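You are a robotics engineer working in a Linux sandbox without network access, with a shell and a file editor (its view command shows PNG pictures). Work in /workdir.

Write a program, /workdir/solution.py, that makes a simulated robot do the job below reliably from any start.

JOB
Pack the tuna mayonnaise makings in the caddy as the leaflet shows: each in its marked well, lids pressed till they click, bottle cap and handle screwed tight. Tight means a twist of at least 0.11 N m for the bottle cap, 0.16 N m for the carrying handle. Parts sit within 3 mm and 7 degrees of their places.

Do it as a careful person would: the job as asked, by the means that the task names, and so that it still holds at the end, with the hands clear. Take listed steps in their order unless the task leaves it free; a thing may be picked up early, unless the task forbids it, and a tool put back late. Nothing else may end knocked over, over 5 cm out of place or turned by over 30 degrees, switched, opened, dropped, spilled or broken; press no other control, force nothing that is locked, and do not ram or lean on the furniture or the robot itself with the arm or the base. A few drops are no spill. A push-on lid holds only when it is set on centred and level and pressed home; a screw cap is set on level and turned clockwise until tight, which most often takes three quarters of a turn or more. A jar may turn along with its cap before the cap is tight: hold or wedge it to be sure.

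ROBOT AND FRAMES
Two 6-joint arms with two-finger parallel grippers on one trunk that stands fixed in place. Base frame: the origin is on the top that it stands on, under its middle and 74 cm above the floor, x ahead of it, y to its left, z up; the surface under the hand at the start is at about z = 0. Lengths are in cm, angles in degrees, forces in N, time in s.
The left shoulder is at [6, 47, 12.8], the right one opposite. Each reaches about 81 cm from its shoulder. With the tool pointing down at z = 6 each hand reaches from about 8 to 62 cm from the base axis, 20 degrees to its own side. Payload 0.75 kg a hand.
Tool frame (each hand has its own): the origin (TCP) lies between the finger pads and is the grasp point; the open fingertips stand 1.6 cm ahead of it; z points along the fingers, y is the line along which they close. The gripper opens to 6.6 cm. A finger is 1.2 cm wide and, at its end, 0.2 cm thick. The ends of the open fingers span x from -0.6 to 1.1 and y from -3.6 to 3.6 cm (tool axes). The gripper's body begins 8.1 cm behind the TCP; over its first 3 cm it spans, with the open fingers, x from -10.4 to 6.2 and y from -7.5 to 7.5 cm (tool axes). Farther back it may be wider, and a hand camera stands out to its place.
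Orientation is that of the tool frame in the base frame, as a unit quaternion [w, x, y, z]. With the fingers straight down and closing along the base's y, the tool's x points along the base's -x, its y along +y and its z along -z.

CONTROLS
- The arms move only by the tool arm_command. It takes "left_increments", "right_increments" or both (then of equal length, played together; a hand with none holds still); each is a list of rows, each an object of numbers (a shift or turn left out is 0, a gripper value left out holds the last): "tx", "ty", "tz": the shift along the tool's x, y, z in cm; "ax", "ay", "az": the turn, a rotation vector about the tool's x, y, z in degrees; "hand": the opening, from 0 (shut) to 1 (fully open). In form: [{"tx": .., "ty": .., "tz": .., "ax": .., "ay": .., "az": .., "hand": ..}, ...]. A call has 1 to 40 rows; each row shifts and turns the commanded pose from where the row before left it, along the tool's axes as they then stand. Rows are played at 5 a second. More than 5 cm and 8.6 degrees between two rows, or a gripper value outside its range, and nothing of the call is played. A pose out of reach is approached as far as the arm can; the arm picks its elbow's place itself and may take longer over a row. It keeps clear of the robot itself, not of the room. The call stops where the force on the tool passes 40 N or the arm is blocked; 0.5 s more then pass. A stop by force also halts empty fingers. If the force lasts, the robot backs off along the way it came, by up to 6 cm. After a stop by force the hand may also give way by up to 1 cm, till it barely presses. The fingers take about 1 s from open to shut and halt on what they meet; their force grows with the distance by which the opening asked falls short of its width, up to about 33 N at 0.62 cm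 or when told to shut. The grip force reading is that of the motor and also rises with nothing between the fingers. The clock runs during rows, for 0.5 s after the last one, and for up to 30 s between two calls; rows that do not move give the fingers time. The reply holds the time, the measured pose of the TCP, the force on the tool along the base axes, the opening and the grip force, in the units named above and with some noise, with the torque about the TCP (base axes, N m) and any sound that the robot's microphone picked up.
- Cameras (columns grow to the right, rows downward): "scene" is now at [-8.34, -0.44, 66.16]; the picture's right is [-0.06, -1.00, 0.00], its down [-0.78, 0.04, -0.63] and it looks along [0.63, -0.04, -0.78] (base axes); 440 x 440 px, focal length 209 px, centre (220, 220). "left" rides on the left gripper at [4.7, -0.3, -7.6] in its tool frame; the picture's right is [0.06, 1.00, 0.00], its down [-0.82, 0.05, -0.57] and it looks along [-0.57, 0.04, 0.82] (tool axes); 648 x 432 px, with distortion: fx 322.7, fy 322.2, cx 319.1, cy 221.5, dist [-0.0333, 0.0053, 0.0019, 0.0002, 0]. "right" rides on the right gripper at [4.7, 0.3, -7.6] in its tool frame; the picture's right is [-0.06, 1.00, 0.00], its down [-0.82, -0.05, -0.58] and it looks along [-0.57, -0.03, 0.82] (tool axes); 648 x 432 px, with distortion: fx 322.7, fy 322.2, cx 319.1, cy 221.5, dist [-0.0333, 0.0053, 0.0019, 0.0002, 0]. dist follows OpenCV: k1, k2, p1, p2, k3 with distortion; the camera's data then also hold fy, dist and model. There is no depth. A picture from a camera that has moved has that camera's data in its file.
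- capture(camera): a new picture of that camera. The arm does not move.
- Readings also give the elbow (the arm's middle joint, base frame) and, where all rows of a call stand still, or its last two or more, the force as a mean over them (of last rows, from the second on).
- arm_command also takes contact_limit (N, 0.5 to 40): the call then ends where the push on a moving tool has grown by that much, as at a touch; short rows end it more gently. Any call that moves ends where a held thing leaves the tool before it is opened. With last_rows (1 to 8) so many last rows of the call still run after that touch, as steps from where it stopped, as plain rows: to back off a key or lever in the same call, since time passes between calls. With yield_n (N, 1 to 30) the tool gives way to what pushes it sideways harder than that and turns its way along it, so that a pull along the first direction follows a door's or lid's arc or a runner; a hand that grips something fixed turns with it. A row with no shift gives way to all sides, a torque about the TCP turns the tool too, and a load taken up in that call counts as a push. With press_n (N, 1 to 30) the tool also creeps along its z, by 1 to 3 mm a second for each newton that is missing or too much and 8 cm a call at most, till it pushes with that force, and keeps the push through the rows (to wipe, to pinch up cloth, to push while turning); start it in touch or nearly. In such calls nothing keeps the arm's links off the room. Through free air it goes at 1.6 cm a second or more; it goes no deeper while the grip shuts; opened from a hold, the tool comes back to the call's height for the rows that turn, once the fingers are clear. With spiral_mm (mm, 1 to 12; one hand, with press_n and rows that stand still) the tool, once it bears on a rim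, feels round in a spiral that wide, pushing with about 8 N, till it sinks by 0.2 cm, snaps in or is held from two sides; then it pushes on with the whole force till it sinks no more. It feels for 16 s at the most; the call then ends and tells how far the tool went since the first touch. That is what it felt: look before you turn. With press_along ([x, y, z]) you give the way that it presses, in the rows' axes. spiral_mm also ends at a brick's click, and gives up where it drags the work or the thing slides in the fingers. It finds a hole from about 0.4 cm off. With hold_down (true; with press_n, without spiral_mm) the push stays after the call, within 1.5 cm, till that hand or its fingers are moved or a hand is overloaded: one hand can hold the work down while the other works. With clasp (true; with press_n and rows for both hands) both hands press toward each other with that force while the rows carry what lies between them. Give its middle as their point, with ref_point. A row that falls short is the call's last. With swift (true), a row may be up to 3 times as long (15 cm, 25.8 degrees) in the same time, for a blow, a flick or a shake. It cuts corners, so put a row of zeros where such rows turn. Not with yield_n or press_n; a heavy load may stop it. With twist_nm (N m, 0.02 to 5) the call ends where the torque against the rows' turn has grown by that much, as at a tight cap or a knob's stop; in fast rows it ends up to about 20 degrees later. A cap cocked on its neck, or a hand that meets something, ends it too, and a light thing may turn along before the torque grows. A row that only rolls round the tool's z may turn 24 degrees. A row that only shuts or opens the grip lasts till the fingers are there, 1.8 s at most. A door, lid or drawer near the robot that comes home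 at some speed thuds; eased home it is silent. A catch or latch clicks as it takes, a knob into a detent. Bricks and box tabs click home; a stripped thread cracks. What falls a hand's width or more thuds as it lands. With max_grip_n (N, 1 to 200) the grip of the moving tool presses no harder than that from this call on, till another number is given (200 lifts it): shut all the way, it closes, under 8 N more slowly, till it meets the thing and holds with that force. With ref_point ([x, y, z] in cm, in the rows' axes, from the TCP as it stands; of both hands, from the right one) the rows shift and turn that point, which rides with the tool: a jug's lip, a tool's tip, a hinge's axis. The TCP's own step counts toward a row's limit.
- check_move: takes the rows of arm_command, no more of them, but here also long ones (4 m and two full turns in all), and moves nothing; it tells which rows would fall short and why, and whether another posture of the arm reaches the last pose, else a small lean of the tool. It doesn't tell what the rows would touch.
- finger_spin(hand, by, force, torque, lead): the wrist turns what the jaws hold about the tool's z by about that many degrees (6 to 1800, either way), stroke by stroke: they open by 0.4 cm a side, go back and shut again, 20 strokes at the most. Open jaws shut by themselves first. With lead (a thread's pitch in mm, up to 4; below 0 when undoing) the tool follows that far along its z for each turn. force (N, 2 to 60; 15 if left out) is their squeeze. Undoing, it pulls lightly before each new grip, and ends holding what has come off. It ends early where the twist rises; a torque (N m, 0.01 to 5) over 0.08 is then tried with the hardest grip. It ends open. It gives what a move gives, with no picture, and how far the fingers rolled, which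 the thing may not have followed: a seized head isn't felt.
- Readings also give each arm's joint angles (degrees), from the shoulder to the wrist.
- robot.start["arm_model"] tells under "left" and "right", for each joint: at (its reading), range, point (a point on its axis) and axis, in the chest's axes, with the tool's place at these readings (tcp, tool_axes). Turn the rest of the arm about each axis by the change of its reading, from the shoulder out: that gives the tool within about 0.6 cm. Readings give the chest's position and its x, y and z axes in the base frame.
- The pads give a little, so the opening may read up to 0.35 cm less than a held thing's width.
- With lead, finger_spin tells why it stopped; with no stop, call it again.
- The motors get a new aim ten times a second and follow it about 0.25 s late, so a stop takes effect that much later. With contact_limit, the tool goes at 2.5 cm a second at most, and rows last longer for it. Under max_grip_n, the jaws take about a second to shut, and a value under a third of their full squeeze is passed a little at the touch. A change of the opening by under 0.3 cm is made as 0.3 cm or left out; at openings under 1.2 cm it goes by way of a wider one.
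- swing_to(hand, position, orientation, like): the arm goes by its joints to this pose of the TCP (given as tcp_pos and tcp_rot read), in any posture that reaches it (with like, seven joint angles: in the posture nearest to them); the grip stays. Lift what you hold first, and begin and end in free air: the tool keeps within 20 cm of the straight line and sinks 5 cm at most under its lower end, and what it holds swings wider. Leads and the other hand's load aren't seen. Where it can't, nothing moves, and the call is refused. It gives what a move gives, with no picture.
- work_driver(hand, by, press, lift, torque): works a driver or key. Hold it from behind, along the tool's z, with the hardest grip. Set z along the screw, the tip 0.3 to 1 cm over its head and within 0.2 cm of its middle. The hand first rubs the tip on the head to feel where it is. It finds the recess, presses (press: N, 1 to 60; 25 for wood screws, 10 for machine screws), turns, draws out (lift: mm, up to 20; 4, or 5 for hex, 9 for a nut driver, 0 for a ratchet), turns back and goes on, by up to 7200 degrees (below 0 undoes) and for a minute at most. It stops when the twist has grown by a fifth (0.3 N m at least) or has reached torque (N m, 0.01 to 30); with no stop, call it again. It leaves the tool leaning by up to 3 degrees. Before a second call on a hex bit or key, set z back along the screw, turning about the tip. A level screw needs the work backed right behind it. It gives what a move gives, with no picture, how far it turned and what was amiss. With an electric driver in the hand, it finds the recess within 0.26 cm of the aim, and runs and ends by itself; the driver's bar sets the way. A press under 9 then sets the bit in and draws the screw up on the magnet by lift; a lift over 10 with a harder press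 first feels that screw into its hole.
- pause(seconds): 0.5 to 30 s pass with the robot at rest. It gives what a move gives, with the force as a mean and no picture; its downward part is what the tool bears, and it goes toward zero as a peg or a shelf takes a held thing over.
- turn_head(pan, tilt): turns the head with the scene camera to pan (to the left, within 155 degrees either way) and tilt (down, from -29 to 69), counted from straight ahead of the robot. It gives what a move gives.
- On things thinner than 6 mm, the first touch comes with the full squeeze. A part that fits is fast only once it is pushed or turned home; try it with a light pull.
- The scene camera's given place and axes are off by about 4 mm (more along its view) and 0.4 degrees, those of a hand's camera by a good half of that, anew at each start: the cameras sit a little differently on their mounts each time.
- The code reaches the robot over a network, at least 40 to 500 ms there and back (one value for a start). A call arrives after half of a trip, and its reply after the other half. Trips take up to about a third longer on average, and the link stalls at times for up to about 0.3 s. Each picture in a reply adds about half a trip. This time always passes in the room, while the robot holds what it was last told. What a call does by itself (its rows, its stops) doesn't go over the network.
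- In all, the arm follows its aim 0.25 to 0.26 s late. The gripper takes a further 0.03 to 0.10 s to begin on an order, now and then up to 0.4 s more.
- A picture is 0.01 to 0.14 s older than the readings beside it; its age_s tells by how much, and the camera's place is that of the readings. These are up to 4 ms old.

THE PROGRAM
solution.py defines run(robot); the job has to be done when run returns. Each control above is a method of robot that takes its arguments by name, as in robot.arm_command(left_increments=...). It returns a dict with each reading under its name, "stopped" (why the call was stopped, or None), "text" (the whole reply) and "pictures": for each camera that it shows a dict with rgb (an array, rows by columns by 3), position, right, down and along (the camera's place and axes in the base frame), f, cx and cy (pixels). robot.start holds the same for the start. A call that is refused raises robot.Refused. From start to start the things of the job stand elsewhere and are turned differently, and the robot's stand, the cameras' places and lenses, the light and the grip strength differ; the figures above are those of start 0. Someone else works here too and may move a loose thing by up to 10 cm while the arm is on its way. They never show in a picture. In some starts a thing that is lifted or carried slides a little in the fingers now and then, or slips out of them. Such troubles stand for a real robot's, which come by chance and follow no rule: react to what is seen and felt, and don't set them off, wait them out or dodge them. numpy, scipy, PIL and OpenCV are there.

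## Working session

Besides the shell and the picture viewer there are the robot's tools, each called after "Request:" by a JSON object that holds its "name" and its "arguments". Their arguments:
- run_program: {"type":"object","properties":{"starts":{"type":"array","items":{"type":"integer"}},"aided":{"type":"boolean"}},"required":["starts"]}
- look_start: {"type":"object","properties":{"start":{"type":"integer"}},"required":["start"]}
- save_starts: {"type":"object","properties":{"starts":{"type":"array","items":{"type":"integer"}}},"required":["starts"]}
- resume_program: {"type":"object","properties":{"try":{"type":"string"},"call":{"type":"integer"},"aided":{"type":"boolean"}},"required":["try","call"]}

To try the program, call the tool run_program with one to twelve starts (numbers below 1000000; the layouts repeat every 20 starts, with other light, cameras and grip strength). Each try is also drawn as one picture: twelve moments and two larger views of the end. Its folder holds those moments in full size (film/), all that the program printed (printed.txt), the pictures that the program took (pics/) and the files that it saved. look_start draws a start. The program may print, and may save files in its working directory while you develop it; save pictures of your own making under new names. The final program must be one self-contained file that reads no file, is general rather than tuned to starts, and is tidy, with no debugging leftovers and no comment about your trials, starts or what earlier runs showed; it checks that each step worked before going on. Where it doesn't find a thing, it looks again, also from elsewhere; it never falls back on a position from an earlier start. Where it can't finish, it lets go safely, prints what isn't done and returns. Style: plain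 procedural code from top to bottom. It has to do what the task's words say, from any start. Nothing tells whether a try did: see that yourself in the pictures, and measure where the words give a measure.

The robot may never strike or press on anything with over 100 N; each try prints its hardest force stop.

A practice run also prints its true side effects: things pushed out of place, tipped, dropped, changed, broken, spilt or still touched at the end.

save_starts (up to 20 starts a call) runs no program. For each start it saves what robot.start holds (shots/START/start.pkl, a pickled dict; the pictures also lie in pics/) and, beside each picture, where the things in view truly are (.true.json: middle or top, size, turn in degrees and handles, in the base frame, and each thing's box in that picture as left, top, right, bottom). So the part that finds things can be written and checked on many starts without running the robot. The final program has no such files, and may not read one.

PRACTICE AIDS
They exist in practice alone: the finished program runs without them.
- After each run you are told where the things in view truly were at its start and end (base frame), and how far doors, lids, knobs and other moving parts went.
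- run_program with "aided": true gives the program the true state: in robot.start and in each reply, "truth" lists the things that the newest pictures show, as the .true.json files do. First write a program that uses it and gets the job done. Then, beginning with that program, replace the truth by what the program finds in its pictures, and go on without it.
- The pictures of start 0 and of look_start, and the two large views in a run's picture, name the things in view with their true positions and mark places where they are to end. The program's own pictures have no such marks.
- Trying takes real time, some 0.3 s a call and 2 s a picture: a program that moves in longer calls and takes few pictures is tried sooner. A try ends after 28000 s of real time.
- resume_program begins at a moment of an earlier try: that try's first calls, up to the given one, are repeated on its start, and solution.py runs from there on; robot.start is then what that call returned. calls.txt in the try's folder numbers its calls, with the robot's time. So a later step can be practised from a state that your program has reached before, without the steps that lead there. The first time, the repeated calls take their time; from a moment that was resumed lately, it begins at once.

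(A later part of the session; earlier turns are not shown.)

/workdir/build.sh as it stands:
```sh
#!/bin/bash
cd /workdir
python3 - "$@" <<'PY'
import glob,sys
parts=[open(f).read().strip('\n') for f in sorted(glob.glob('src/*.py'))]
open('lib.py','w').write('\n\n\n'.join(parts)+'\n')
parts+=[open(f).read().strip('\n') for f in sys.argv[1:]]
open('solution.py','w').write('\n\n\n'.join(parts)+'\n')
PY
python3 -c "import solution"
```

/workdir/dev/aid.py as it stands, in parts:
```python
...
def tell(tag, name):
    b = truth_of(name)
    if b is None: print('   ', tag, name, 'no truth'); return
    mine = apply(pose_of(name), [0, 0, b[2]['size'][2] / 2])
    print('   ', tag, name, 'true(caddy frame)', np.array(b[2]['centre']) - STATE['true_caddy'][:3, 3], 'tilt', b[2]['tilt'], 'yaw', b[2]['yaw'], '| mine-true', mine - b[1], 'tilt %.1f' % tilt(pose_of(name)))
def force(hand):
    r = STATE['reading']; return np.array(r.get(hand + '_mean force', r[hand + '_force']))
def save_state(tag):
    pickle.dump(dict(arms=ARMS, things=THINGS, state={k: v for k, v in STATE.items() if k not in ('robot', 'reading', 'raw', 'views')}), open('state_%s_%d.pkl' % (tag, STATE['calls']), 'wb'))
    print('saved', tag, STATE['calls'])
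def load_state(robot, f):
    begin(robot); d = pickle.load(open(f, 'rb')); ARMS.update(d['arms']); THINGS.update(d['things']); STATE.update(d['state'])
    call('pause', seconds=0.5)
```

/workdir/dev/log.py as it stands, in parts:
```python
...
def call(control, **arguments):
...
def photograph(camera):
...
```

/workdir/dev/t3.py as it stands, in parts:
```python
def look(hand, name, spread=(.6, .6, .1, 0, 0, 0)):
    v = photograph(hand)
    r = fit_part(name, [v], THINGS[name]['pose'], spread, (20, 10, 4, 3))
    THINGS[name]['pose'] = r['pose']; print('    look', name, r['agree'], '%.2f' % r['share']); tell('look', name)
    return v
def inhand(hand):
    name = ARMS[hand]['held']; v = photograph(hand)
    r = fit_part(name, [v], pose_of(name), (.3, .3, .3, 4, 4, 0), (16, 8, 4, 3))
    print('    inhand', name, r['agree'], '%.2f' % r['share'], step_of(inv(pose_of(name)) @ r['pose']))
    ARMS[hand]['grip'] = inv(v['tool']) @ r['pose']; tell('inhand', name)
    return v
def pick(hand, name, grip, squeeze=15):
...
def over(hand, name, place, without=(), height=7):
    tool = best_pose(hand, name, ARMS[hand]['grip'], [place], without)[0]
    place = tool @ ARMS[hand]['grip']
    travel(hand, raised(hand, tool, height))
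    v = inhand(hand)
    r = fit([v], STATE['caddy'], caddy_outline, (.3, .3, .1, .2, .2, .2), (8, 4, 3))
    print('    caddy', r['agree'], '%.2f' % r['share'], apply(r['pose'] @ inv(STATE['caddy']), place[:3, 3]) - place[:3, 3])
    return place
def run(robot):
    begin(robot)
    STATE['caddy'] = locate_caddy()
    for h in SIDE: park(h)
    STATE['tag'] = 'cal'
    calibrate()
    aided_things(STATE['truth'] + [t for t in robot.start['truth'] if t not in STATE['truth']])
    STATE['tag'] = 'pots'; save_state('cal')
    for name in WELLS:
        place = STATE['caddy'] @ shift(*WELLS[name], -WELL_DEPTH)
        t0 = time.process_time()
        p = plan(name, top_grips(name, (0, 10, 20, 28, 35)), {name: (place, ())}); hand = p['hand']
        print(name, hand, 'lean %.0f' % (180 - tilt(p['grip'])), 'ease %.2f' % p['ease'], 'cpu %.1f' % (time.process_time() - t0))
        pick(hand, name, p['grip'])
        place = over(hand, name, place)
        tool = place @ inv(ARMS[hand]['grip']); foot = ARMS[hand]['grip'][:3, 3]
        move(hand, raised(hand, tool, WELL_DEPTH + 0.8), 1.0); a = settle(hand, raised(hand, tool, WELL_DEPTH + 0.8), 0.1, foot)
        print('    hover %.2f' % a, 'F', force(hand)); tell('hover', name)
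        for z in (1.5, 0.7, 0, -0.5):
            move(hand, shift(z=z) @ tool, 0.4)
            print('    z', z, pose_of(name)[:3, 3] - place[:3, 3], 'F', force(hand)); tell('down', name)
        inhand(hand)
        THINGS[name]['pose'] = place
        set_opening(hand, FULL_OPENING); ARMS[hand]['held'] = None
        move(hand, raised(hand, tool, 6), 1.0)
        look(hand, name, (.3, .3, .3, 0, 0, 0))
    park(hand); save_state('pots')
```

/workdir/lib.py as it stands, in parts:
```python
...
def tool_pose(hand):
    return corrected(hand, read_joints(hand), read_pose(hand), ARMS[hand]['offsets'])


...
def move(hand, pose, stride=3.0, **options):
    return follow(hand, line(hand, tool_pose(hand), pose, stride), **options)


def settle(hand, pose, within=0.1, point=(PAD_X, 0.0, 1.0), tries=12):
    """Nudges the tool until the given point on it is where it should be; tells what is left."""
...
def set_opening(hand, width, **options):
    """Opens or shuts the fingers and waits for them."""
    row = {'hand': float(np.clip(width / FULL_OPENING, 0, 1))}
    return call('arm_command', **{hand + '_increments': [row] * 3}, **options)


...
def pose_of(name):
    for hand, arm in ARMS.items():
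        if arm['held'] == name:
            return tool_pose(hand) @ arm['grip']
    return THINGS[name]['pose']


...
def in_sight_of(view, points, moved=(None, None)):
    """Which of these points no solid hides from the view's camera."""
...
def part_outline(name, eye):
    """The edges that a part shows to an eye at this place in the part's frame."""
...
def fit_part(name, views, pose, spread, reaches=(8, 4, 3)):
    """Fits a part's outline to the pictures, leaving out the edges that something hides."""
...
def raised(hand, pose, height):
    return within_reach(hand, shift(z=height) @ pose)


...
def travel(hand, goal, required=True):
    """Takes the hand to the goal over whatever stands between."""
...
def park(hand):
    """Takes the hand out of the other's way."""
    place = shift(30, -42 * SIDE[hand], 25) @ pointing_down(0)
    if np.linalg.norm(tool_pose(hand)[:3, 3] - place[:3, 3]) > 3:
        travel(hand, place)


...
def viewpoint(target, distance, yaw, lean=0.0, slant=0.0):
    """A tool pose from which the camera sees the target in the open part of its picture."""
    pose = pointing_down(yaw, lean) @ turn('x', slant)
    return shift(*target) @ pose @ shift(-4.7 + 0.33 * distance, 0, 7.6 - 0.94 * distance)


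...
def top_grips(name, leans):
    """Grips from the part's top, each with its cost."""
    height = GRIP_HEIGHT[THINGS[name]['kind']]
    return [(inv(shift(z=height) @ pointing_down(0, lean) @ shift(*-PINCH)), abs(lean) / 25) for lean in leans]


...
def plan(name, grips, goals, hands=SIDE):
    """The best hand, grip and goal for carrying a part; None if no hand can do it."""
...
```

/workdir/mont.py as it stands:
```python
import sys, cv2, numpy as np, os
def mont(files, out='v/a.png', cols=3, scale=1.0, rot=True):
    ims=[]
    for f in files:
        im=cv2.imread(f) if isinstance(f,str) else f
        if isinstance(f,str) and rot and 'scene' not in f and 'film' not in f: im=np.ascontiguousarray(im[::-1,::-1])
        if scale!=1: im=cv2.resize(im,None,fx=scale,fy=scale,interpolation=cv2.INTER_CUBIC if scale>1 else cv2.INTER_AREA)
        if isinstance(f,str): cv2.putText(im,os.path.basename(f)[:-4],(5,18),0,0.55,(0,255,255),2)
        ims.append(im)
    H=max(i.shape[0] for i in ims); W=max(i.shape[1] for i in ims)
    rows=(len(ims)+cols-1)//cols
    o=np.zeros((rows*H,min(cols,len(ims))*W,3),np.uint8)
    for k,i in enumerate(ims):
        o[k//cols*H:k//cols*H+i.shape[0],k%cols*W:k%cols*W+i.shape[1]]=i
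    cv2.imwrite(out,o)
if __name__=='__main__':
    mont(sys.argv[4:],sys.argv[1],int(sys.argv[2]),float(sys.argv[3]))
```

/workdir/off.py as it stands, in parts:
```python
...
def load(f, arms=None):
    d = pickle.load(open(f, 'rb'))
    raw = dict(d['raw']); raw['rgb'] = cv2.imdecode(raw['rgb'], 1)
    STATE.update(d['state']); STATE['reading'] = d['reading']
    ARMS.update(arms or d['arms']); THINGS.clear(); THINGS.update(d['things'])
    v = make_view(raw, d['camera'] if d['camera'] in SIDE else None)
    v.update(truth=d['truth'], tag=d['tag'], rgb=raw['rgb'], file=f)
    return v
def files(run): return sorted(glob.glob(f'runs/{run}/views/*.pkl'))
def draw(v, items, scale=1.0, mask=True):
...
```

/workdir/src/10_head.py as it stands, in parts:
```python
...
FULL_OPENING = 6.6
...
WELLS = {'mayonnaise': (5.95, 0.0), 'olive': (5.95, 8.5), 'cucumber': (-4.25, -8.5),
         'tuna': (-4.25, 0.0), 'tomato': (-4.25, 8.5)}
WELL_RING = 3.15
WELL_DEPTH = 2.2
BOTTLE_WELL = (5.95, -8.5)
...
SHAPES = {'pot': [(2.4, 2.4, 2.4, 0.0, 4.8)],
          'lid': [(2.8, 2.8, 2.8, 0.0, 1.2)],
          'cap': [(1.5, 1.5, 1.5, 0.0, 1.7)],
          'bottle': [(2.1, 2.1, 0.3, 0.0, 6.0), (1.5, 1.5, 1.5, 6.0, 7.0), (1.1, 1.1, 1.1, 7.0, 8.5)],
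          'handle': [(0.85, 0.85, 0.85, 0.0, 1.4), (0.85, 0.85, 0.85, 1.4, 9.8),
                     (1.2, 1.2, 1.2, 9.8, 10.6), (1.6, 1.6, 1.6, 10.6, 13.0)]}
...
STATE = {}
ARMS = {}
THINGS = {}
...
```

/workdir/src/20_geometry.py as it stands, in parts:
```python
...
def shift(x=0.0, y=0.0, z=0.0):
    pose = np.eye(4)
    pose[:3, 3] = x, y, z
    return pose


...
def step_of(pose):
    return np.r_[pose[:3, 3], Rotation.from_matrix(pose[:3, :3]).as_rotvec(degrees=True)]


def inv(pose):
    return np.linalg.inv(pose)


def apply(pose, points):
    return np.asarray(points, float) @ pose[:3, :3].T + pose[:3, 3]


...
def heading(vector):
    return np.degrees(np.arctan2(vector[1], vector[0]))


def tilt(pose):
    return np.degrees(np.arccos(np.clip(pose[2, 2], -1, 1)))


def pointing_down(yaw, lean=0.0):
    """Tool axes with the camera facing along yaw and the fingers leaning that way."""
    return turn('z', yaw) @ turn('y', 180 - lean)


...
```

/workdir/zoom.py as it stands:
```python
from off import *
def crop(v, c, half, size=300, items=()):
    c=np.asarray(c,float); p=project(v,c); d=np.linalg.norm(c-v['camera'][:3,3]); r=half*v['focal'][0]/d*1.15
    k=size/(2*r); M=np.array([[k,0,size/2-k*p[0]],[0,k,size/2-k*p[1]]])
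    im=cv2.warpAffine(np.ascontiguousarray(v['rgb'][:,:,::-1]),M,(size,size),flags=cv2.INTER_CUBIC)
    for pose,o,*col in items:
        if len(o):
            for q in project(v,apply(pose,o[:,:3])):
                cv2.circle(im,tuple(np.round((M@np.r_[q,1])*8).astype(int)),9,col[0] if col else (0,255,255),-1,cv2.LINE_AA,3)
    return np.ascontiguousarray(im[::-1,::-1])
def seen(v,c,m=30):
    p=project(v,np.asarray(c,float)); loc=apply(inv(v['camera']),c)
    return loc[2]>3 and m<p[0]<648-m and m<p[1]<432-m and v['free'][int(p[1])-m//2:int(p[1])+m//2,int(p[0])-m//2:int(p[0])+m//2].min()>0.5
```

View /workdir/v/a.png

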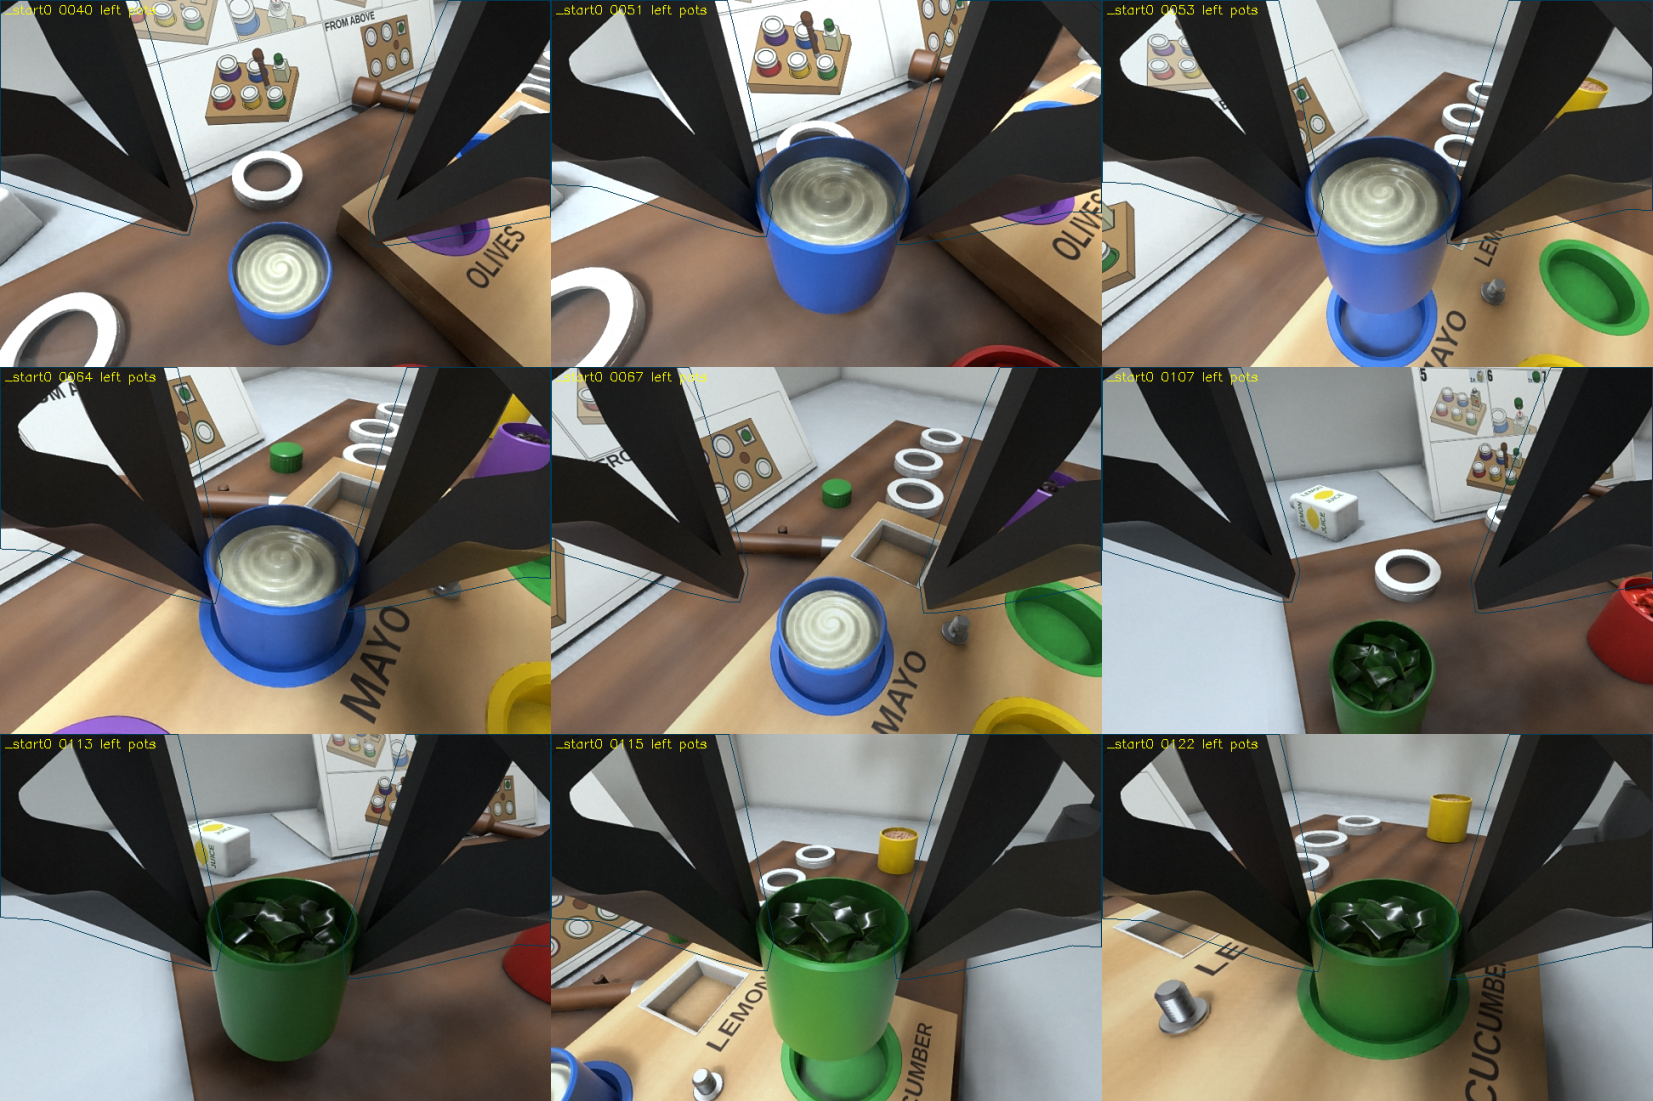

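```bash
cd /workdir && sed -i 's/^WELL_DEPTH = 2.2/WELL_DEPTH = 1.8/' src/10_head.py && python3 - <<'E'
s=open('/workdir/dev/t3.py').read()
open('/workdir/dev/exp.py','w').write(s[:s.index('def run(robot)')])
E
cat > dev/t4.py <<'E'
def run(robot):
    load_state(robot, '/workdir/runs/009_start0/state_pots_177.pkl')
    for n in WELLS: THINGS[n]['pose'] = STATE['caddy'] @ shift(*WELLS[n], -WELL_DEPTH)
    STATE['tag'] = 'lids'
    lids = [n for n in THINGS if n.startswith('lid')]; pots = list(WELLS); k = 0
    while lids:
        goals = {p: (THINGS[p]['pose'] @ shift(z=4.0), (p,)) for p in pots}
        plans = {n: plan(n, top_grips(n, (0, 10, 20, 28)), goals) for n in lids}
        name = max((n for n in lids if plans[n]), key=lambda n: plans[n]['ease']); p = plans[name]; hand = p['hand']; pot = p['goal']
        print(name, hand, pot, 'lean %.0f' % (180 - tilt(p['grip'])), 'ease %.2f' % p['ease'])
        pick(hand, name, p['grip'], 20)
        place = over(hand, name, goals[pot][0], (pot,), 5)
        tool = place @ inv(ARMS[hand]['grip']); foot = ARMS[hand]['grip'][:3, 3]
        off = [(0, 0), (0, 0), (0.2, 0), (0, 0.35), (0, 0)][k]; tool = shift(*off) @ tool
        move(hand, raised(hand, tool, 1.4), 1.0); a = settle(hand, raised(hand, tool, 1.4), 0.08, foot)
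        print('    hover %.2f' % a, 'F', force(hand)); tell('hover', name); tell('hover', pot)
        if k == 0:
            other = 'left' if hand == 'right' else 'right'
            c = place[:3, 3]; yaw = heading(c - ARMS[other]['shoulder'])
            if travel(other, viewpoint(c + [0, 0, 3], 26, yaw, 50), required=False): photograph(other)
            for z in (1.0, 0.6, 0.3, 0, -0.4, -0.8, -1.3, -1.8):
                r = move(hand, shift(z=z) @ tool, 0.3)
                print('    z', z, pose_of(name)[:3, 3] - place[:3, 3], 'F', force(hand)); tell('down', name)
                if 'click' in r['text']: print(r['text']); break
            photograph(other); park(other)
        else:
            move(hand, shift(z=0.9) @ tool, 0.3)
            down = (tool_pose(hand)[:3, :3].T @ [0, 0, -1]).tolist()
            for n in (4, 10, 16, 22, 28):
                r = call('arm_command', **{hand + '_increments': [{}] * 10}, press_n=n, press_along=down)
                print('    press', n, pose_of(name)[:3, 3] - place[:3, 3], 'F', force(hand)); tell('down', name)
                if k == 1: print([l for l in r['text'].split('\n') if not l.startswith(('left', 'right', 'chest', 'head'))], r.keys() if n == 4 else '')
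                if 'click' in r['text']: break
        inhand(hand)
        THINGS[name]['pose'] = place
        set_opening(hand, FULL_OPENING); ARMS[hand]['held'] = None
        print('    released', step_of(inv(tool) @ tool_pose(hand)))
        move(hand, raised(hand, tool, 5), 1.0)
        look(hand, name, (.3, .3, .3, 0, 0, 0))
        lids.remove(name); pots.remove(pot); k += 1
    park(hand); save_state('lids')
    STATE['tag'] = 'gripper'
    for yaw in (-90, 0, -45):
        travel('left', shift(22, 8, 20) @ pointing_down(yaw))
        travel('right', viewpoint((22, 8, 28), 26, 75, 75), required=False); photograph('right')
    park('left'); park('right')
E
./build.sh dev/log.py dev/aid.py dev/exp.py dev/t4.py
```

```text
(no output)
```

Request:
{"name": "resume_program", "arguments": {"try": "009_start0", "call": 177, "aided": true}}

```text
start 0: the program ran to its end; ended at 559 s after 174 calls; force stops 0; side effects: none; picture: runs/010_start0/film.png
truly, at the start (base frame, cm): red tomato pot middle [32.0, 16.0, 3.6], turned -90.0 degrees; yellow tuna pot middle [30.6, -39.3, 3.6], turned -165.0 degrees; green cucumber pot middle [35.1, 32.9, 3.6], turned 34.0 degrees; purple olive pot middle [29.5, -24.5, 3.6], turned 103.0 degrees; blue mayonnaise pot middle [40.0, 16.0, 3.6], turned -90.0 degrees; lemon juice bottle middle [58.0, 31.2, 2.1], turned -55.0 degrees; pot lid middle [40.0, -22.0, 1.8], turned -90.0 degrees; pot lid middle [41.9, -37.6, 1.8], turned 66.0 degrees; pot lid middle [44.3, 26.6, 1.8], turned 176.0 degrees; pot lid middle [48.2, 11.1, 1.8], turned -132.0 degrees; pot lid middle [42.2, -29.2, 1.8], turned -180.0 degrees; bottle cap middle [46.7, -17.8, 2.1], turned 120.0 degrees; carrying handle middle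 [47.8, -8.0, 2.3], turned -60.0 degrees; wooden caddy middle [31.7, -3.0, 3.4], turned -90.0 degrees; makings board middle [36.0, -3.0, 1.4], turned -90.0 degrees; caddy leaflet middle [63.0, -3.0, 13.3], turned -90.0 degrees
truly, at the end (base frame, cm): red tomato pot middle [26.9, 5.2, 4.8], turned -97.0 degrees; yellow tuna pot middle [27.1, -3.4, 4.8], turned -118.0 degrees; green cucumber pot middle [27.5, -11.8, 4.8], turned -5.0 degrees; purple olive pot middle [36.8, 5.2, 5.8], turned 132.0 degrees; blue mayonnaise pot middle [37.4, -3.0, 4.8], turned -108.0 degrees; lemon juice bottle middle [58.0, 31.2, 2.1], turned -55.0 degrees; pot lid middle [37.5, -3.0, 7.1], turned -118.0 degrees; pot lid middle [27.5, -11.8, 7.1], turned 120.0 degrees; pot lid middle [27.1, -3.4, 7.1], turned 126.0 degrees; pot lid middle [38.1, 3.0, 6.9], turned -101.0 degrees; pot lid middle [26.9, 5.2, 7.0], turned -71.0 degrees; bottle cap middle [46.7, -17.8, 2.1], turned 120.0 degrees; carrying handle middle [47.8, -8.0, 2.2], turned -60.0 degrees; small orange t-shirt middle [17.2, 71.8, 3.2], its own corners (two of the hem, then the upper outer ends) [[25.1, 72.3, 0.1], [17.9, 71.5, 0.1], [12.3, 81.7, 0.1], [22.7, 64.1, 0.1]], the middle of its top edge [8.8, 74.1, 0.5], 20% lying open; wooden caddy middle [31.4, -3.3, 3.4], turned -88.0 degrees
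 0.32 -1.77 -2.12 -0.  ]
    inhand lid 5 true(caddy frame) [-4.15  8.7   2.8 ] tilt 0 yaw -73.0 | mine-true [-0.04  0.19 -1.99] tilt 3.9
    released [-0.4  -0.77  2.28  3.32 -0.87  0.35]
    look lid 5 69 0.63
    look lid 5 true(caddy frame) [-4.85  8.2   2.8 ] tilt 0 yaw -71.0 | mine-true [0.04 0.04 0.04] tilt 0.0
lid 4 left olive lean 0 ease 8.91
    look lid 4 77 0.66
    look lid 4 true(caddy frame) [16.45 14.2  -2.4 ] tilt 0 yaw -132.0 | mine-true [ 0.03 -0.06 -0.  ] tilt 0.0
    at grasp 0.02 0.05 [-0.03 -0.    0.08 -0.09 -0.24 -0.08] q [ 41.7  47.3  53.9  -2.8  77.8 -29.1] F [2.  0.1 1.6]
    width 5.49 grip 18.4 [ 0.12 -0.09  0.26  0.24  0.38 -0.07]
    inhand lid 4 65 0.66 [-0.04 -0.06 -0.09 -0.08 -3.45 -0.  ]
    inhand lid 4 true(caddy frame) [16.35 14.2  -0.1 ] tilt 1 yaw -132.0 | mine-true [-0.01  0.05 -0.15] tilt 2.9
    inhand lid 4 53 0.54 [ 0.01 -0.04 -0.06  0.47 -0.08 -0.  ]
    inhand lid 4 true(caddy frame) [5.85 8.2  8.2 ] tilt 3 yaw -110.0 | mine-true [ 0.02  0.06 -0.19] tilt 1.3
    caddy 21 0.30 [-0.16 -0.06  0.03]
    hover 0.04 F [-4.8  5.8 -0.7]
    hover lid 4 true(caddy frame) [5.95 8.5  4.4 ] tilt 4 yaw -109.0 | mine-true [ 0.04  0.01 -0.13] tilt 0.4
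    hover olive true(caddy frame) [5.35 8.4  0.6 ] tilt 0 yaw 122.0 | mine-true [ 0.6  0.1 -0. ] tilt 0.0
    press 4 [ 0.39 -0.04  0.64] F [ 0.76 -0.57  5.43]
    down lid 4 true(caddy frame) [6.35 8.5  3.6 ] tilt 1 yaw -109.0 | mine-true [-0.02 -0.03 -0.16] tilt 0.9
    press 10 [ 0.46 -0.1   0.61] F [ 0.8  -0.84 10.59]
    down lid 4 true(caddy frame) [6.35 8.4  3.6 ] tilt 1 yaw -109.0 | mine-true [ 0.05  0.   -0.19] tilt 1.3
    press 16 [ 0.52 -0.2   0.6 ] F [ 0.31 -0.08 15.64]
    down lid 4 true(caddy frame) [6.45 8.3  3.6 ] tilt 2 yaw -109.0 | mine-true [ 0.    0.01 -0.2 ] tilt 1.9
    press 22 [ 0.53 -0.31  0.55] F [-1.46  2.07 22.05]
    down lid 4 true(caddy frame) [6.45 8.2  3.6 ] tilt 4 yaw -109.0 | mine-true [ 0.01  0.01 -0.26] tilt 2.5
    press 28 [ 0.55 -0.4   0.51] F [-2.51  4.01 28.57]
    down lid 4 true(caddy frame) [6.45 8.1  3.5 ] tilt 6 yaw -108.0 | mine-true [ 0.03  0.02 -0.19] tilt 2.9
    inhand lid 4 56 0.55 [-0.09 -0.    0.08 -2.12  5.53 -0.  ]
    inhand lid 4 true(caddy frame) [6.45 8.1  3.5 ] tilt 6 yaw -108.0 | mine-true [ 0.03  0.06 -0.11] tilt 3.3
    released [-0.54 -0.64  2.29 -0.3  -0.99  0.94]
    look lid 4 19 0.18
    look lid 4 true(caddy frame) [6.35 6.   2.7 ] tilt 61 yaw -101.0 | mine-true [-0.64  2.57  0.23] tilt 0.0
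saved lids 344
```

```bash
cd /workdir && head -88 runs/010_start0/printed.txt | sed 's/true(caddy frame)//' | cut -c1-330; python3 - <<'E'
from off import *
F=files('010_start0')
ims=[]
for f in F[:7]+F[-3:]+F[-6:-4]:
    v=load(f); ims.append(draw(v,[]))
mont(ims,'v/a.png',3,0.95)
E
```

```text
lid 3 left tuna lean 0 ease 8.98
    look lid 3 67 0.58
    look lid 3  [12.55 29.6  -2.4 ] tilt 0 yaw 176.0 | mine-true [ 0.04  0.   -0.01] tilt 0.0
    at grasp 0.15 0.05 [-0.04 -0.03  0.02  0.04 -0.21  0.1 ] q [29.3 23.6 96.3 -2.7 59.2  6.3] F [-0.5  0.3  1.4]
    width 5.52 grip 18.9 [ 0.01 -0.05  0.06  0.07 -0.09 -0.14]
    inhand lid 3 52 0.51 [ 0.   -0.03 -0.07 -1.47 -3.82 -0.  ]
    inhand lid 3  [12.35 29.6   0.2 ] tilt 0 yaw 176.0 | mine-true [ 0.08  0.06 -0.14] tilt 3.5
    inhand lid 3 57 0.58 [ 0.03 -0.02 -0.03  1.42 -2.19 -0.  ]
    inhand lid 3  [-4.35  0.1   8.  ] tilt 4 yaw 130.0 | mine-true [-0.02 -0.01 -0.18] tilt 2.9
    caddy 121 0.97 [ 0.01 -0.01 -0.01]
    hover 0.09 F [ 2.9 -5.6 -0.5]
    hover lid 3  [-4.25  0.1   4.3 ] tilt 6 yaw 130.0 | mine-true [-0.01 -0.01 -0.2 ] tilt 0.3
    hover tuna  [-4.25  0.1   0.6 ] tilt 0 yaw -120.0 | mine-true [ 0.  -0.1 -0. ] tilt 0.0
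    z 1.0 [ 0.02 -0.01  1.09] F [ 3.1 -7.5  0.1]
    down lid 3  [-4.25  0.    4.  ] tilt 5 yaw 130.0 | mine-true [ 0.02 -0.01 -0.11] tilt 0.0
    z 0.6 [ 0.02 -0.01  0.61] F [  5.4 -11.7   1.1]
    down lid 3  [-4.25  0.    3.6 ] tilt 5 yaw 130.0 | mine-true [ 0.02 -0.01 -0.19] tilt 0.1
    z 0.3 [-0.   -0.03  0.4 ] F [  5.1 -11.2   1.6]
    down lid 3  [-4.25 -0.1   3.4 ] tilt 5 yaw 130.0 | mine-true [-0.    0.07 -0.2 ] tilt 0.3
    z 0 [ 0.01 -0.02  0.37] F [ 3.1 -3.5  2.1]
    down lid 3  [-4.25  0.    3.3 ] tilt 5 yaw 130.0 | mine-true [ 0.01 -0.01 -0.13] tilt 0.7
    z -0.4 [-0.1  -0.07  0.25] F [ 0.9 -0.3  3.3]
    down lid 3  [-4.35 -0.1   3.2 ] tilt 5 yaw 130.0 | mine-true [-0.    0.04 -0.15] tilt 0.6
    z -0.8 [-0.14  0.   -0.1 ] F [-3.5  6.7 10.4]
    down lid 3  [-4.35  0.    2.9 ] tilt 0 yaw 129.0 | mine-true [-0.03  0.01 -0.2 ] tilt 0.4
    z -1.3 [-0.07  0.08 -2.06] F [-2.9  5.8  5.2]
    down lid 3  [-4.35  0.1   2.9 ] tilt 0 yaw 124.0 | mine-true [ 0.03 -0.03 -2.16] tilt 0.5
    z -1.8 [-0.07  0.04 -2.07] F [ 4.1 -8.6  6.4]
    down lid 3  [-4.35  0.    2.9 ] tilt 0 yaw 124.0 | mine-true [ 0.03  0.03 -2.17] tilt 0.2
    inhand lid 3 20 0.38 [ 0.11 -0.01  0.07 -0.33 -2.94 -0.  ]
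    inhand lid 3  [-4.35  0.    2.9 ] tilt 0 yaw 124.0 | mine-true [ 0.05 -0.04 -2.1 ] tilt 2.8
    released [-0.17 -0.06  2.06 -0.19  0.14 -0.01]
    look lid 3 74 0.65
    look lid 3  [-4.35  0.    2.9 ] tilt 0 yaw 124.0 | mine-true [ 0.01  0.08 -0.03] tilt 0.0
lid 2 right cucumber lean 0 ease 8.97
    look lid 2 68 0.59
    look lid 2  [ 10.15 -34.6   -2.4 ] tilt 0 yaw 66.0 | mine-true [-0.21 -0.15 -0.2 ] tilt 0.0
    at grasp 0.08 0.11 [-0.11 -0.01  0.03  0.07 -0.29  0.09] q [ 13.6  13.1 112.9   2.4  52.5  -0.2] F [-0.2  0.5  1.5]
    width 5.49 grip 18.2 [-0.1  -0.04  0.06  0.07 -0.29 -0.02]
    inhand lid 2 57 0.57 [ 0.02 -0.07 -0.15  0.14 -3.6  -0.  ]
    inhand lid 2  [  9.85 -34.7    0.4 ] tilt 1 yaw 66.0 | mine-true [-0.2  -0.13 -0.33] tilt 3.0
    inhand lid 2 55 0.54 [ 0.01  0.    0.01 -1.44  0.19  0.  ]
    inhand lid 2  [-3.95 -8.7   7.7 ] tilt 4 yaw 110.0 | mine-true [-0.01 -0.05 -0.14] tilt 2.7
    caddy 143 1.00 [-0.01 -0.04 -0.02]
    hover 0.05 F [-1.1 -1.9  0.3]
    hover lid 2  [-4.15 -8.5   4.4 ] tilt 3 yaw 110.0 | mine-true [-0.06 -0.   -0.12] tilt 0.2
    hover cucumber  [-4.25 -8.4   0.6 ] tilt 0 yaw -9.0 | mine-true [ 0.  -0.1 -0. ] tilt 0.0
    press 4 [0.12 0.26 0.2 ] F [0.1  0.18 3.85]
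    down lid 2  [-4.15 -8.3   3.2 ] tilt 8 yaw 111.0 | mine-true [ 0.01  0.06 -0.2 ] tilt 0.8
['time_s: 378.7'] dict_keys(['stopped', 'text', 'time_s', 'left_tcp_pos', 'left_tcp_rot', 'left_force', 'left_mean force', 'left_moment', 'left_gripper_width', 'left_grip_force', 'left_joint angles', 'left_elbow', 'right_tcp_pos', 'right_tcp_rot', 'right_force', 'right_mean force', 'right_moment', 'right_gripper_width', 'right_g
    press 10 [ 0.08  0.26 -0.17] F [-0.76 -1.25 10.76]
    down lid 2  [-4.15 -8.3   2.9 ] tilt 2 yaw 114.0 | mine-true [-0.03  0.05 -0.27] tilt 1.1
['time_s: 381.3'] 
    press 16 [ 0.1   0.28 -0.29] F [-1.82 -3.41 15.47]
    down lid 2  [-4.15 -8.3   2.9 ] tilt 2 yaw 115.0 | mine-true [-0.01  0.07 -0.39] tilt 1.5
['time_s: 383.8'] 
    press 22 [ 0.21  0.64 -2.51] F [-1.3  -2.81 15.65]
    down lid 2  [-4.15 -8.3   2.9 ] tilt 0 yaw 116.0 | mine-true [ 0.1   0.42 -2.61] tilt 2.0
['time_s: 386.4'] 
    press 28 [ 0.23  0.67 -2.52] F [-3.27 -6.47 29.05]
    down lid 2  [-4.15 -8.3   2.9 ] tilt 0 yaw 116.0 | mine-true [ 0.11  0.45 -2.62] tilt 2.3
['time_s: 389.0'] 
    inhand lid 2 16 0.46 [-0.23  0.16  0.12 -0.95 -2.15 -0.  ]
    inhand lid 2  [-4.15 -8.3   2.9 ] tilt 0 yaw 116.0 | mine-true [-0.16  0.3  -2.52] tilt 4.5
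    released [-0.77  0.88  2.46  0.13 -2.27 -0.88]
    look lid 2 68 0.60
    look lid 2  [-4.25 -8.4   2.9 ] tilt 0 yaw 118.0 | mine-true [-0.02  0.04 -0.05] tilt 0.0
lid 1 right mayonnaise lean 0 ease 8.93
    look lid 1 68 0.59
    look lid 1  [  8.25 -19.    -2.4 ] tilt 0 yaw -90.0 | mine-true [-0.12 -0.09 -0.16] tilt 0.0
    at grasp 0.04 0.05 [ 0.01  0.04  0.07 -0.15  0.31  0.08] q [ 35.8  21.1 100.2   2.4  57.8 -32.1] F [-1.4 -0.8 -1.1]
    width 5.52 grip 19.4 [-0.12  0.03  0.04 -0.05 -0.04  0.07]
    inhand lid 1 62 0.60 [ 0.04  0.02 -0.06  0.87 -0.19  0.  ]
    inhand lid 1  [  8.05 -19.2    0.4 ] tilt 0 yaw -90.0 | mine-true [-0.11 -0.03 -0.27] tilt 1.2
    inhand lid 1 49 0.49 [ 0.03 -0.   -0.05  0.04 -2.77 -0.  ]
    inhand lid 1  [6.35 0.1  8.  ] tilt 2 yaw -110.0 | mine-true [ 0.01 -0.03 -0.19] tilt 3.0
    caddy 66 0.96 [ 0.02 -0.05 -0.06]
    hover 0.02 F [ 3.6  5.6 -0.6]
    hover lid 1  [6.15 0.1  4.4 ] tilt 3 yaw -110.0 | mine-true [-0.02 -0.12 -0.2 ] tilt 0.2
    hover mayonnaise  [5.95 0.1  0.6 ] tilt 0 yaw -110.0 | mine-true [ 0.  -0.1 -0. ] tilt 0.0
    press 4 [0.16 0.07 0.13] F [3.73 5.57 3.94]
    down lid 1  [6.15 0.1  3.1 ] tilt 7 yaw -110.0 | mine-true [-0.04 -0.04 -0.17] tilt 0.6
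    press 10 [ 0.16  0.1  -0.14] F [1.39 3.01 9.28]
    down lid 1  [6.15 0.1  2.9 ] tilt 1 yaw -110.0 | mine-true [-0.04 -0.01 -0.24] tilt 1.0
    press 16 [ 0.36  0.43 -1.16] F [-0.36  0.3  11.98]
    down lid 1  [6.05 0.1  2.9 ] tilt 0 yaw -113.0 | mine-true [ 0.25  0.31 -1.26] tilt 2.3
    press 22 [ 0.46  0.53 -2.58] F [-2.08 -2.71 17.65]
    down lid 1  [6.05 0.2  2.9 ] tilt 0 yaw -119.0 | mine-true [ 0.34  0.31 -2.68] tilt 2.5
```

View /workdir/v/a.png

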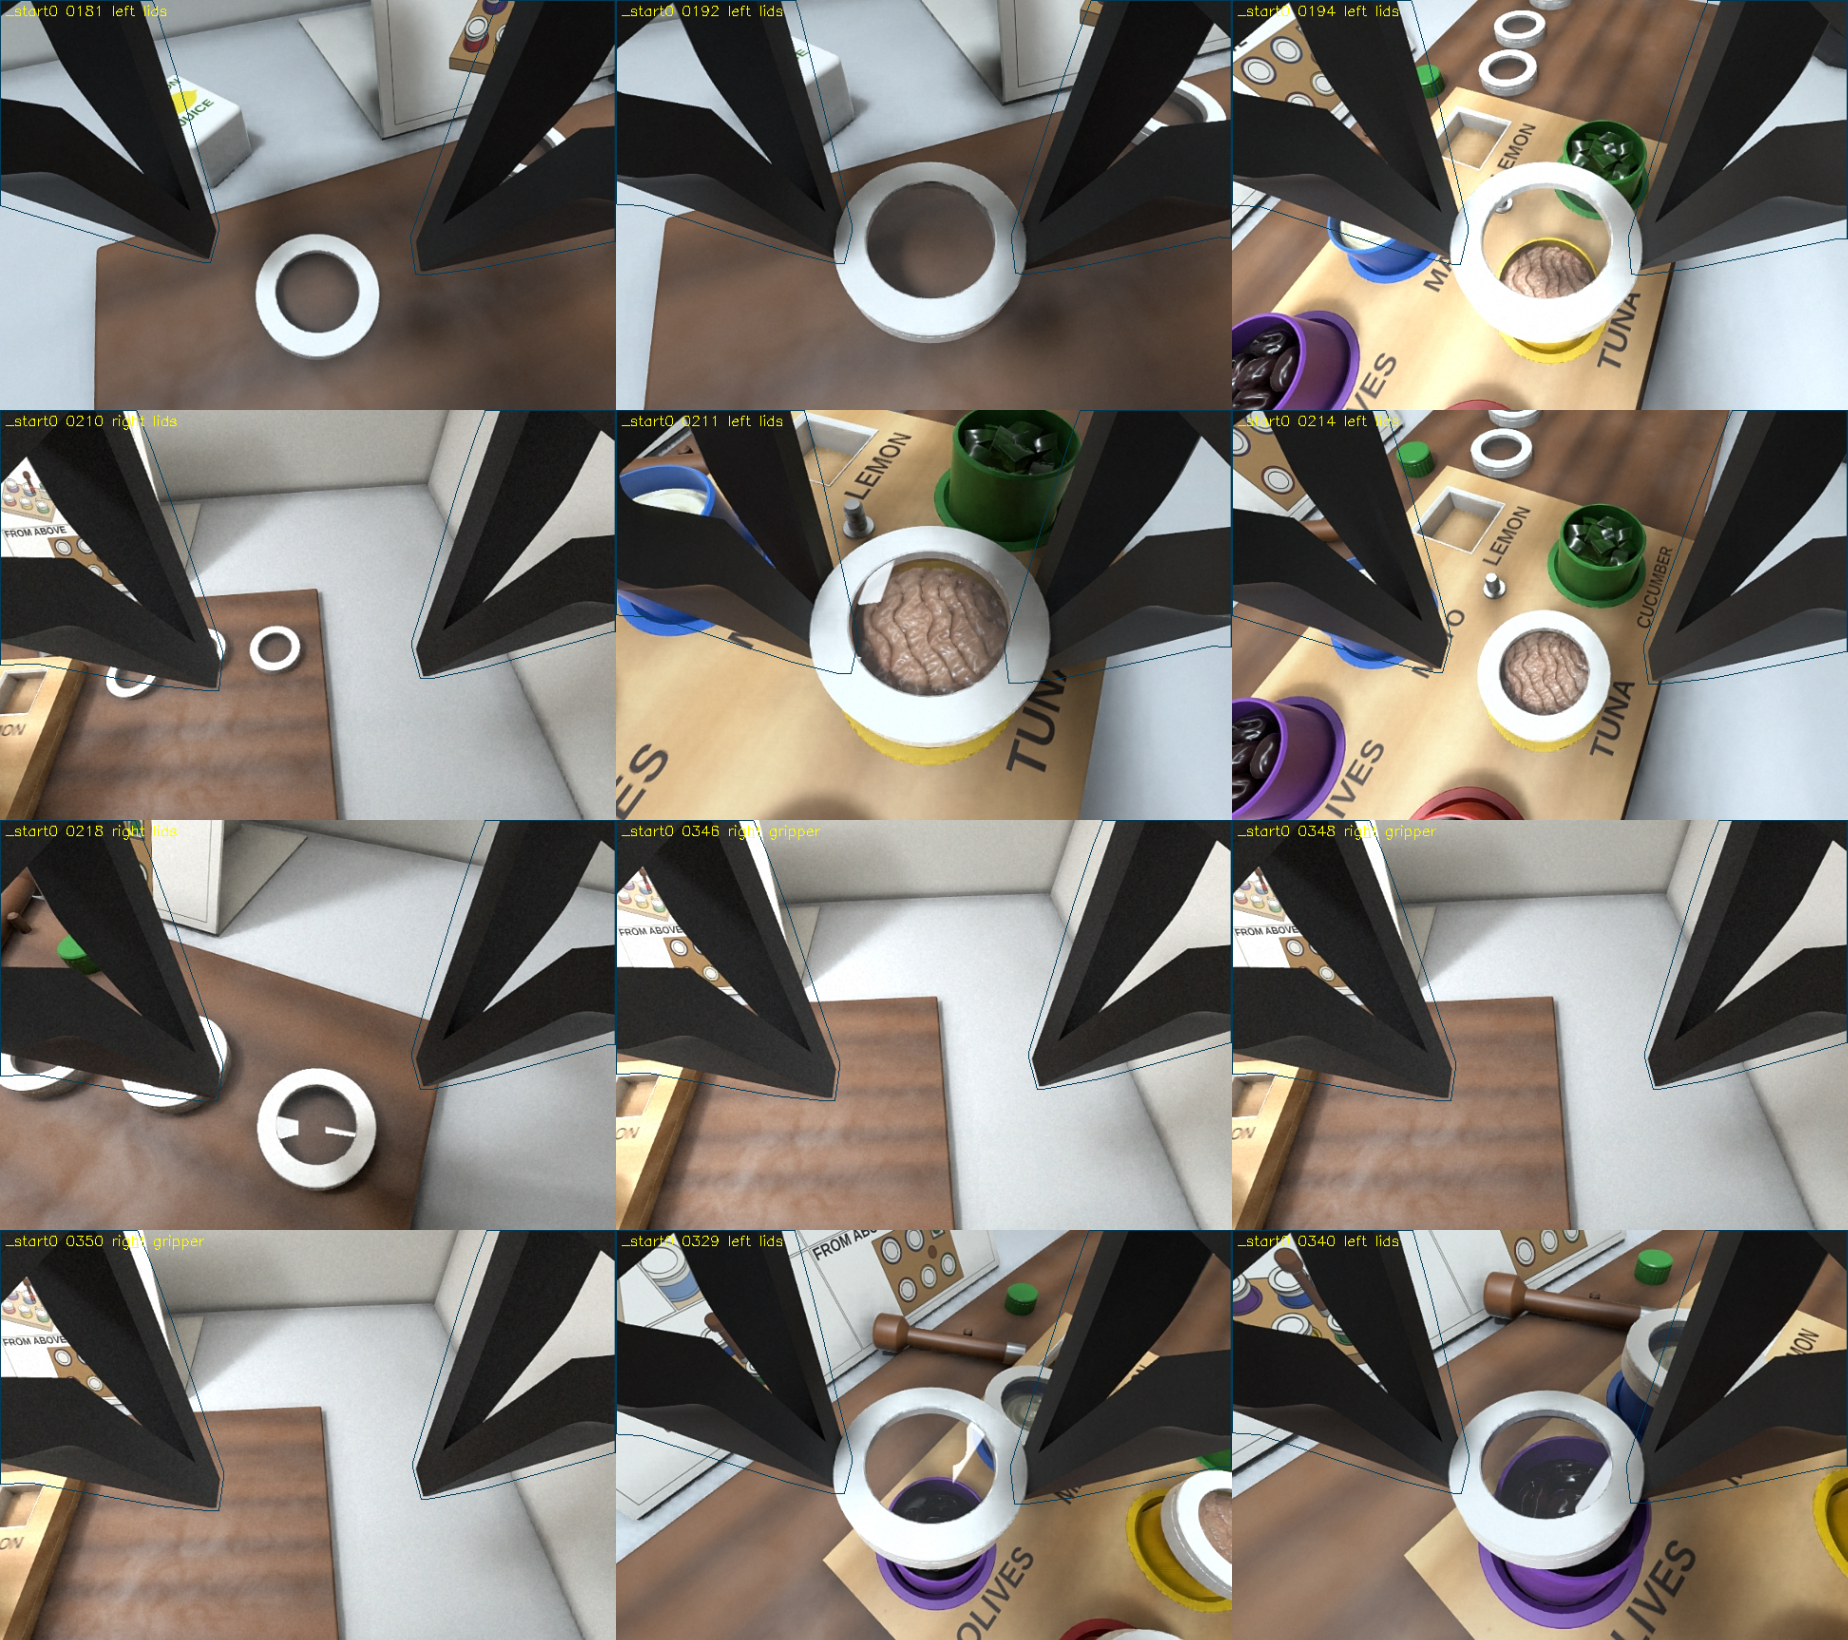

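```bash
cd /workdir && grep -i -n "click\|sound" runs/010_start0/calls.txt runs/010_start0/printed.txt | head; tail -n +89 runs/010_start0/printed.txt | head -32 | sed 's/true(caddy frame)//' | cut -c1-200; sed -n '200,212p' runs/010_start0/calls.txt | cut -c1-250
```

```text
    press 28 [ 0.48  0.57 -2.58] F [-4.12 -5.96 28.44]
    down lid 1  [6.05 0.2  2.9 ] tilt 0 yaw -119.0 | mine-true [ 0.36  0.34 -2.69] tilt 2.9
    inhand lid 1 13 0.59 [-0.16  0.27  0.14 -0.89 -2.57  0.  ]
    inhand lid 1  [6.05 0.2  2.9 ] tilt 0 yaw -119.0 | mine-true [ 0.02  0.37 -2.56] tilt 5.5
    released [-0.62 -0.6   2.54 -0.2  -2.69  0.24]
    look lid 1 70 0.62
    look lid 1  [6.05 0.1  2.9 ] tilt 0 yaw -120.0 | mine-true [ 0.02 -0.03 -0.06] tilt 0.0
lid 5 right tomato lean 0 ease 8.98
    look lid 5 70 0.61
    look lid 5  [ 10.45 -26.2   -2.4 ] tilt 0 yaw -180.0 | mine-true [-0.15 -0.09 -0.17] tilt 0.0
    at grasp 0.11 0.07 [ 0.08 -0.02  0.09 -0.12 -0.19  0.1 ] q [ 25.2  17.9 105.4   2.7  55.2  -2.7] F [-0.1 -0.2  1.7]
    width 5.49 grip 18.5 [ 0.08 -0.05  0.16 -0.01 -0.16  0.24]
    inhand lid 5 52 0.53 [ 0.02 -0.06 -0.09  1.04 -3.56  0.  ]
    inhand lid 5  [ 10.25 -26.4    0.2 ] tilt 1 yaw 180.0 | mine-true [-0.12 -0.14 -0.24] tilt 2.7
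    inhand lid 5 39 0.40 [ 0.03 -0.01  0.15  0.97 -1.98  0.  ]
    inhand lid 5  [-3.95  8.4   7.8 ] tilt 5 yaw -70.0 | mine-true [0.09 0.08 0.15] tilt 1.2
    caddy 51 0.82 [0.11 0.13 0.03]
    hover 0.09 F [0.9 3.3 1.2]
    hover lid 5  [-4.35  8.9   4.  ] tilt 3 yaw -71.0 | mine-true [0.04 0.02 0.13] tilt 0.4
    hover tomato  [-4.35  8.6   0.6 ] tilt 0 yaw -102.0 | mine-true [ 0.1 -0.1 -0. ] tilt 0.0
    press 4 [-0.03  0.34  0.49] F [2.41 5.42 5.36]
    down lid 5  [-4.35  8.8   3.2 ] tilt 10 yaw -73.0 | mine-true [0.07 0.04 0.09] tilt 0.1
    press 10 [-0.03  0.34  0.42] F [1.45 2.42 8.98]
    down lid 5  [-4.35  8.8   3.1 ] tilt 9 yaw -73.0 | mine-true [0.07 0.04 0.12] tilt 0.3
    press 16 [0.   0.37 0.4 ] F [-0.66 -2.36 15.78]
    down lid 5  [-4.25  8.8   3.1 ] tilt 9 yaw -73.0 | mine-true [-0.    0.06  0.1 ] tilt 0.9
   [308] heard: snap
    press 22 [-0.1   0.5  -2.07] F [-1.67 -5.34 15.65]
    down lid 5  [-4.15  8.7   2.8 ] tilt 0 yaw -74.0 | mine-true [-0.2   0.3  -2.07] tilt 0.5
    press 28 [-0.06  0.62 -2.3 ] F [-3.02 -8.5  23.22]
    down lid 5  [-4.15  8.7   2.8 ] tilt 0 yaw -73.0 | mine-true [-0.17  0.41 -2.3 ] tilt 1.4
    inhand lid 5 9 0.26 [-0.22  0.06  0.32 -1.77 -2.12 -0.  ]
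200 326.9 s arm_command
201 327.7 s arm_command
202 328.9 s arm_command
203 329.9 s arm_command
204 330.9 s arm_command
205 331.9 s arm_command
206 333.2 s arm_command
207 334.6 s arm_command
208 336.7 s arm_command
209 337.5 s arm_command
210 337.6 s capture
211 337.7 s capture
212 339.1 s arm_command
```

```bash
cd /workdir && cat > an12.py <<'E'
from zoom import *
from off import kind_of
ims=[]
def show(f,name,half,size=600):
    v=load(f); name=name or ARMS[v['hand']]['held']; P=pose_of(name); h=SHAPES[THINGS[name]['kind']][-1][4]
    r=fit_part(name,[v],P,(.3,.3,.3,0,0,0),(16,8,4,3)); P=r['pose']
    o=part_outline(name,apply(inv(P),v['camera'][:3,3])); o=o[in_sight_of(v,apply(P,o[:,:3]),(name,P))]
    ims.append(crop(v,apply(P,[0,0,h/2]),half,size,[(P,o[::2],(0,0,255))]))
F=files('010_start0'); show(F[1],None,3); show(F[8],None,3); show(F[5],'lid 3',3)
F=files('009_start0')[17:]; show(F[1],None,3.2); show(F[11],None,3.2); show(F[16],None,3.2)
mont(ims,'v/a.png',3)
E
python3 an12.py
```

```text
(no output)
```

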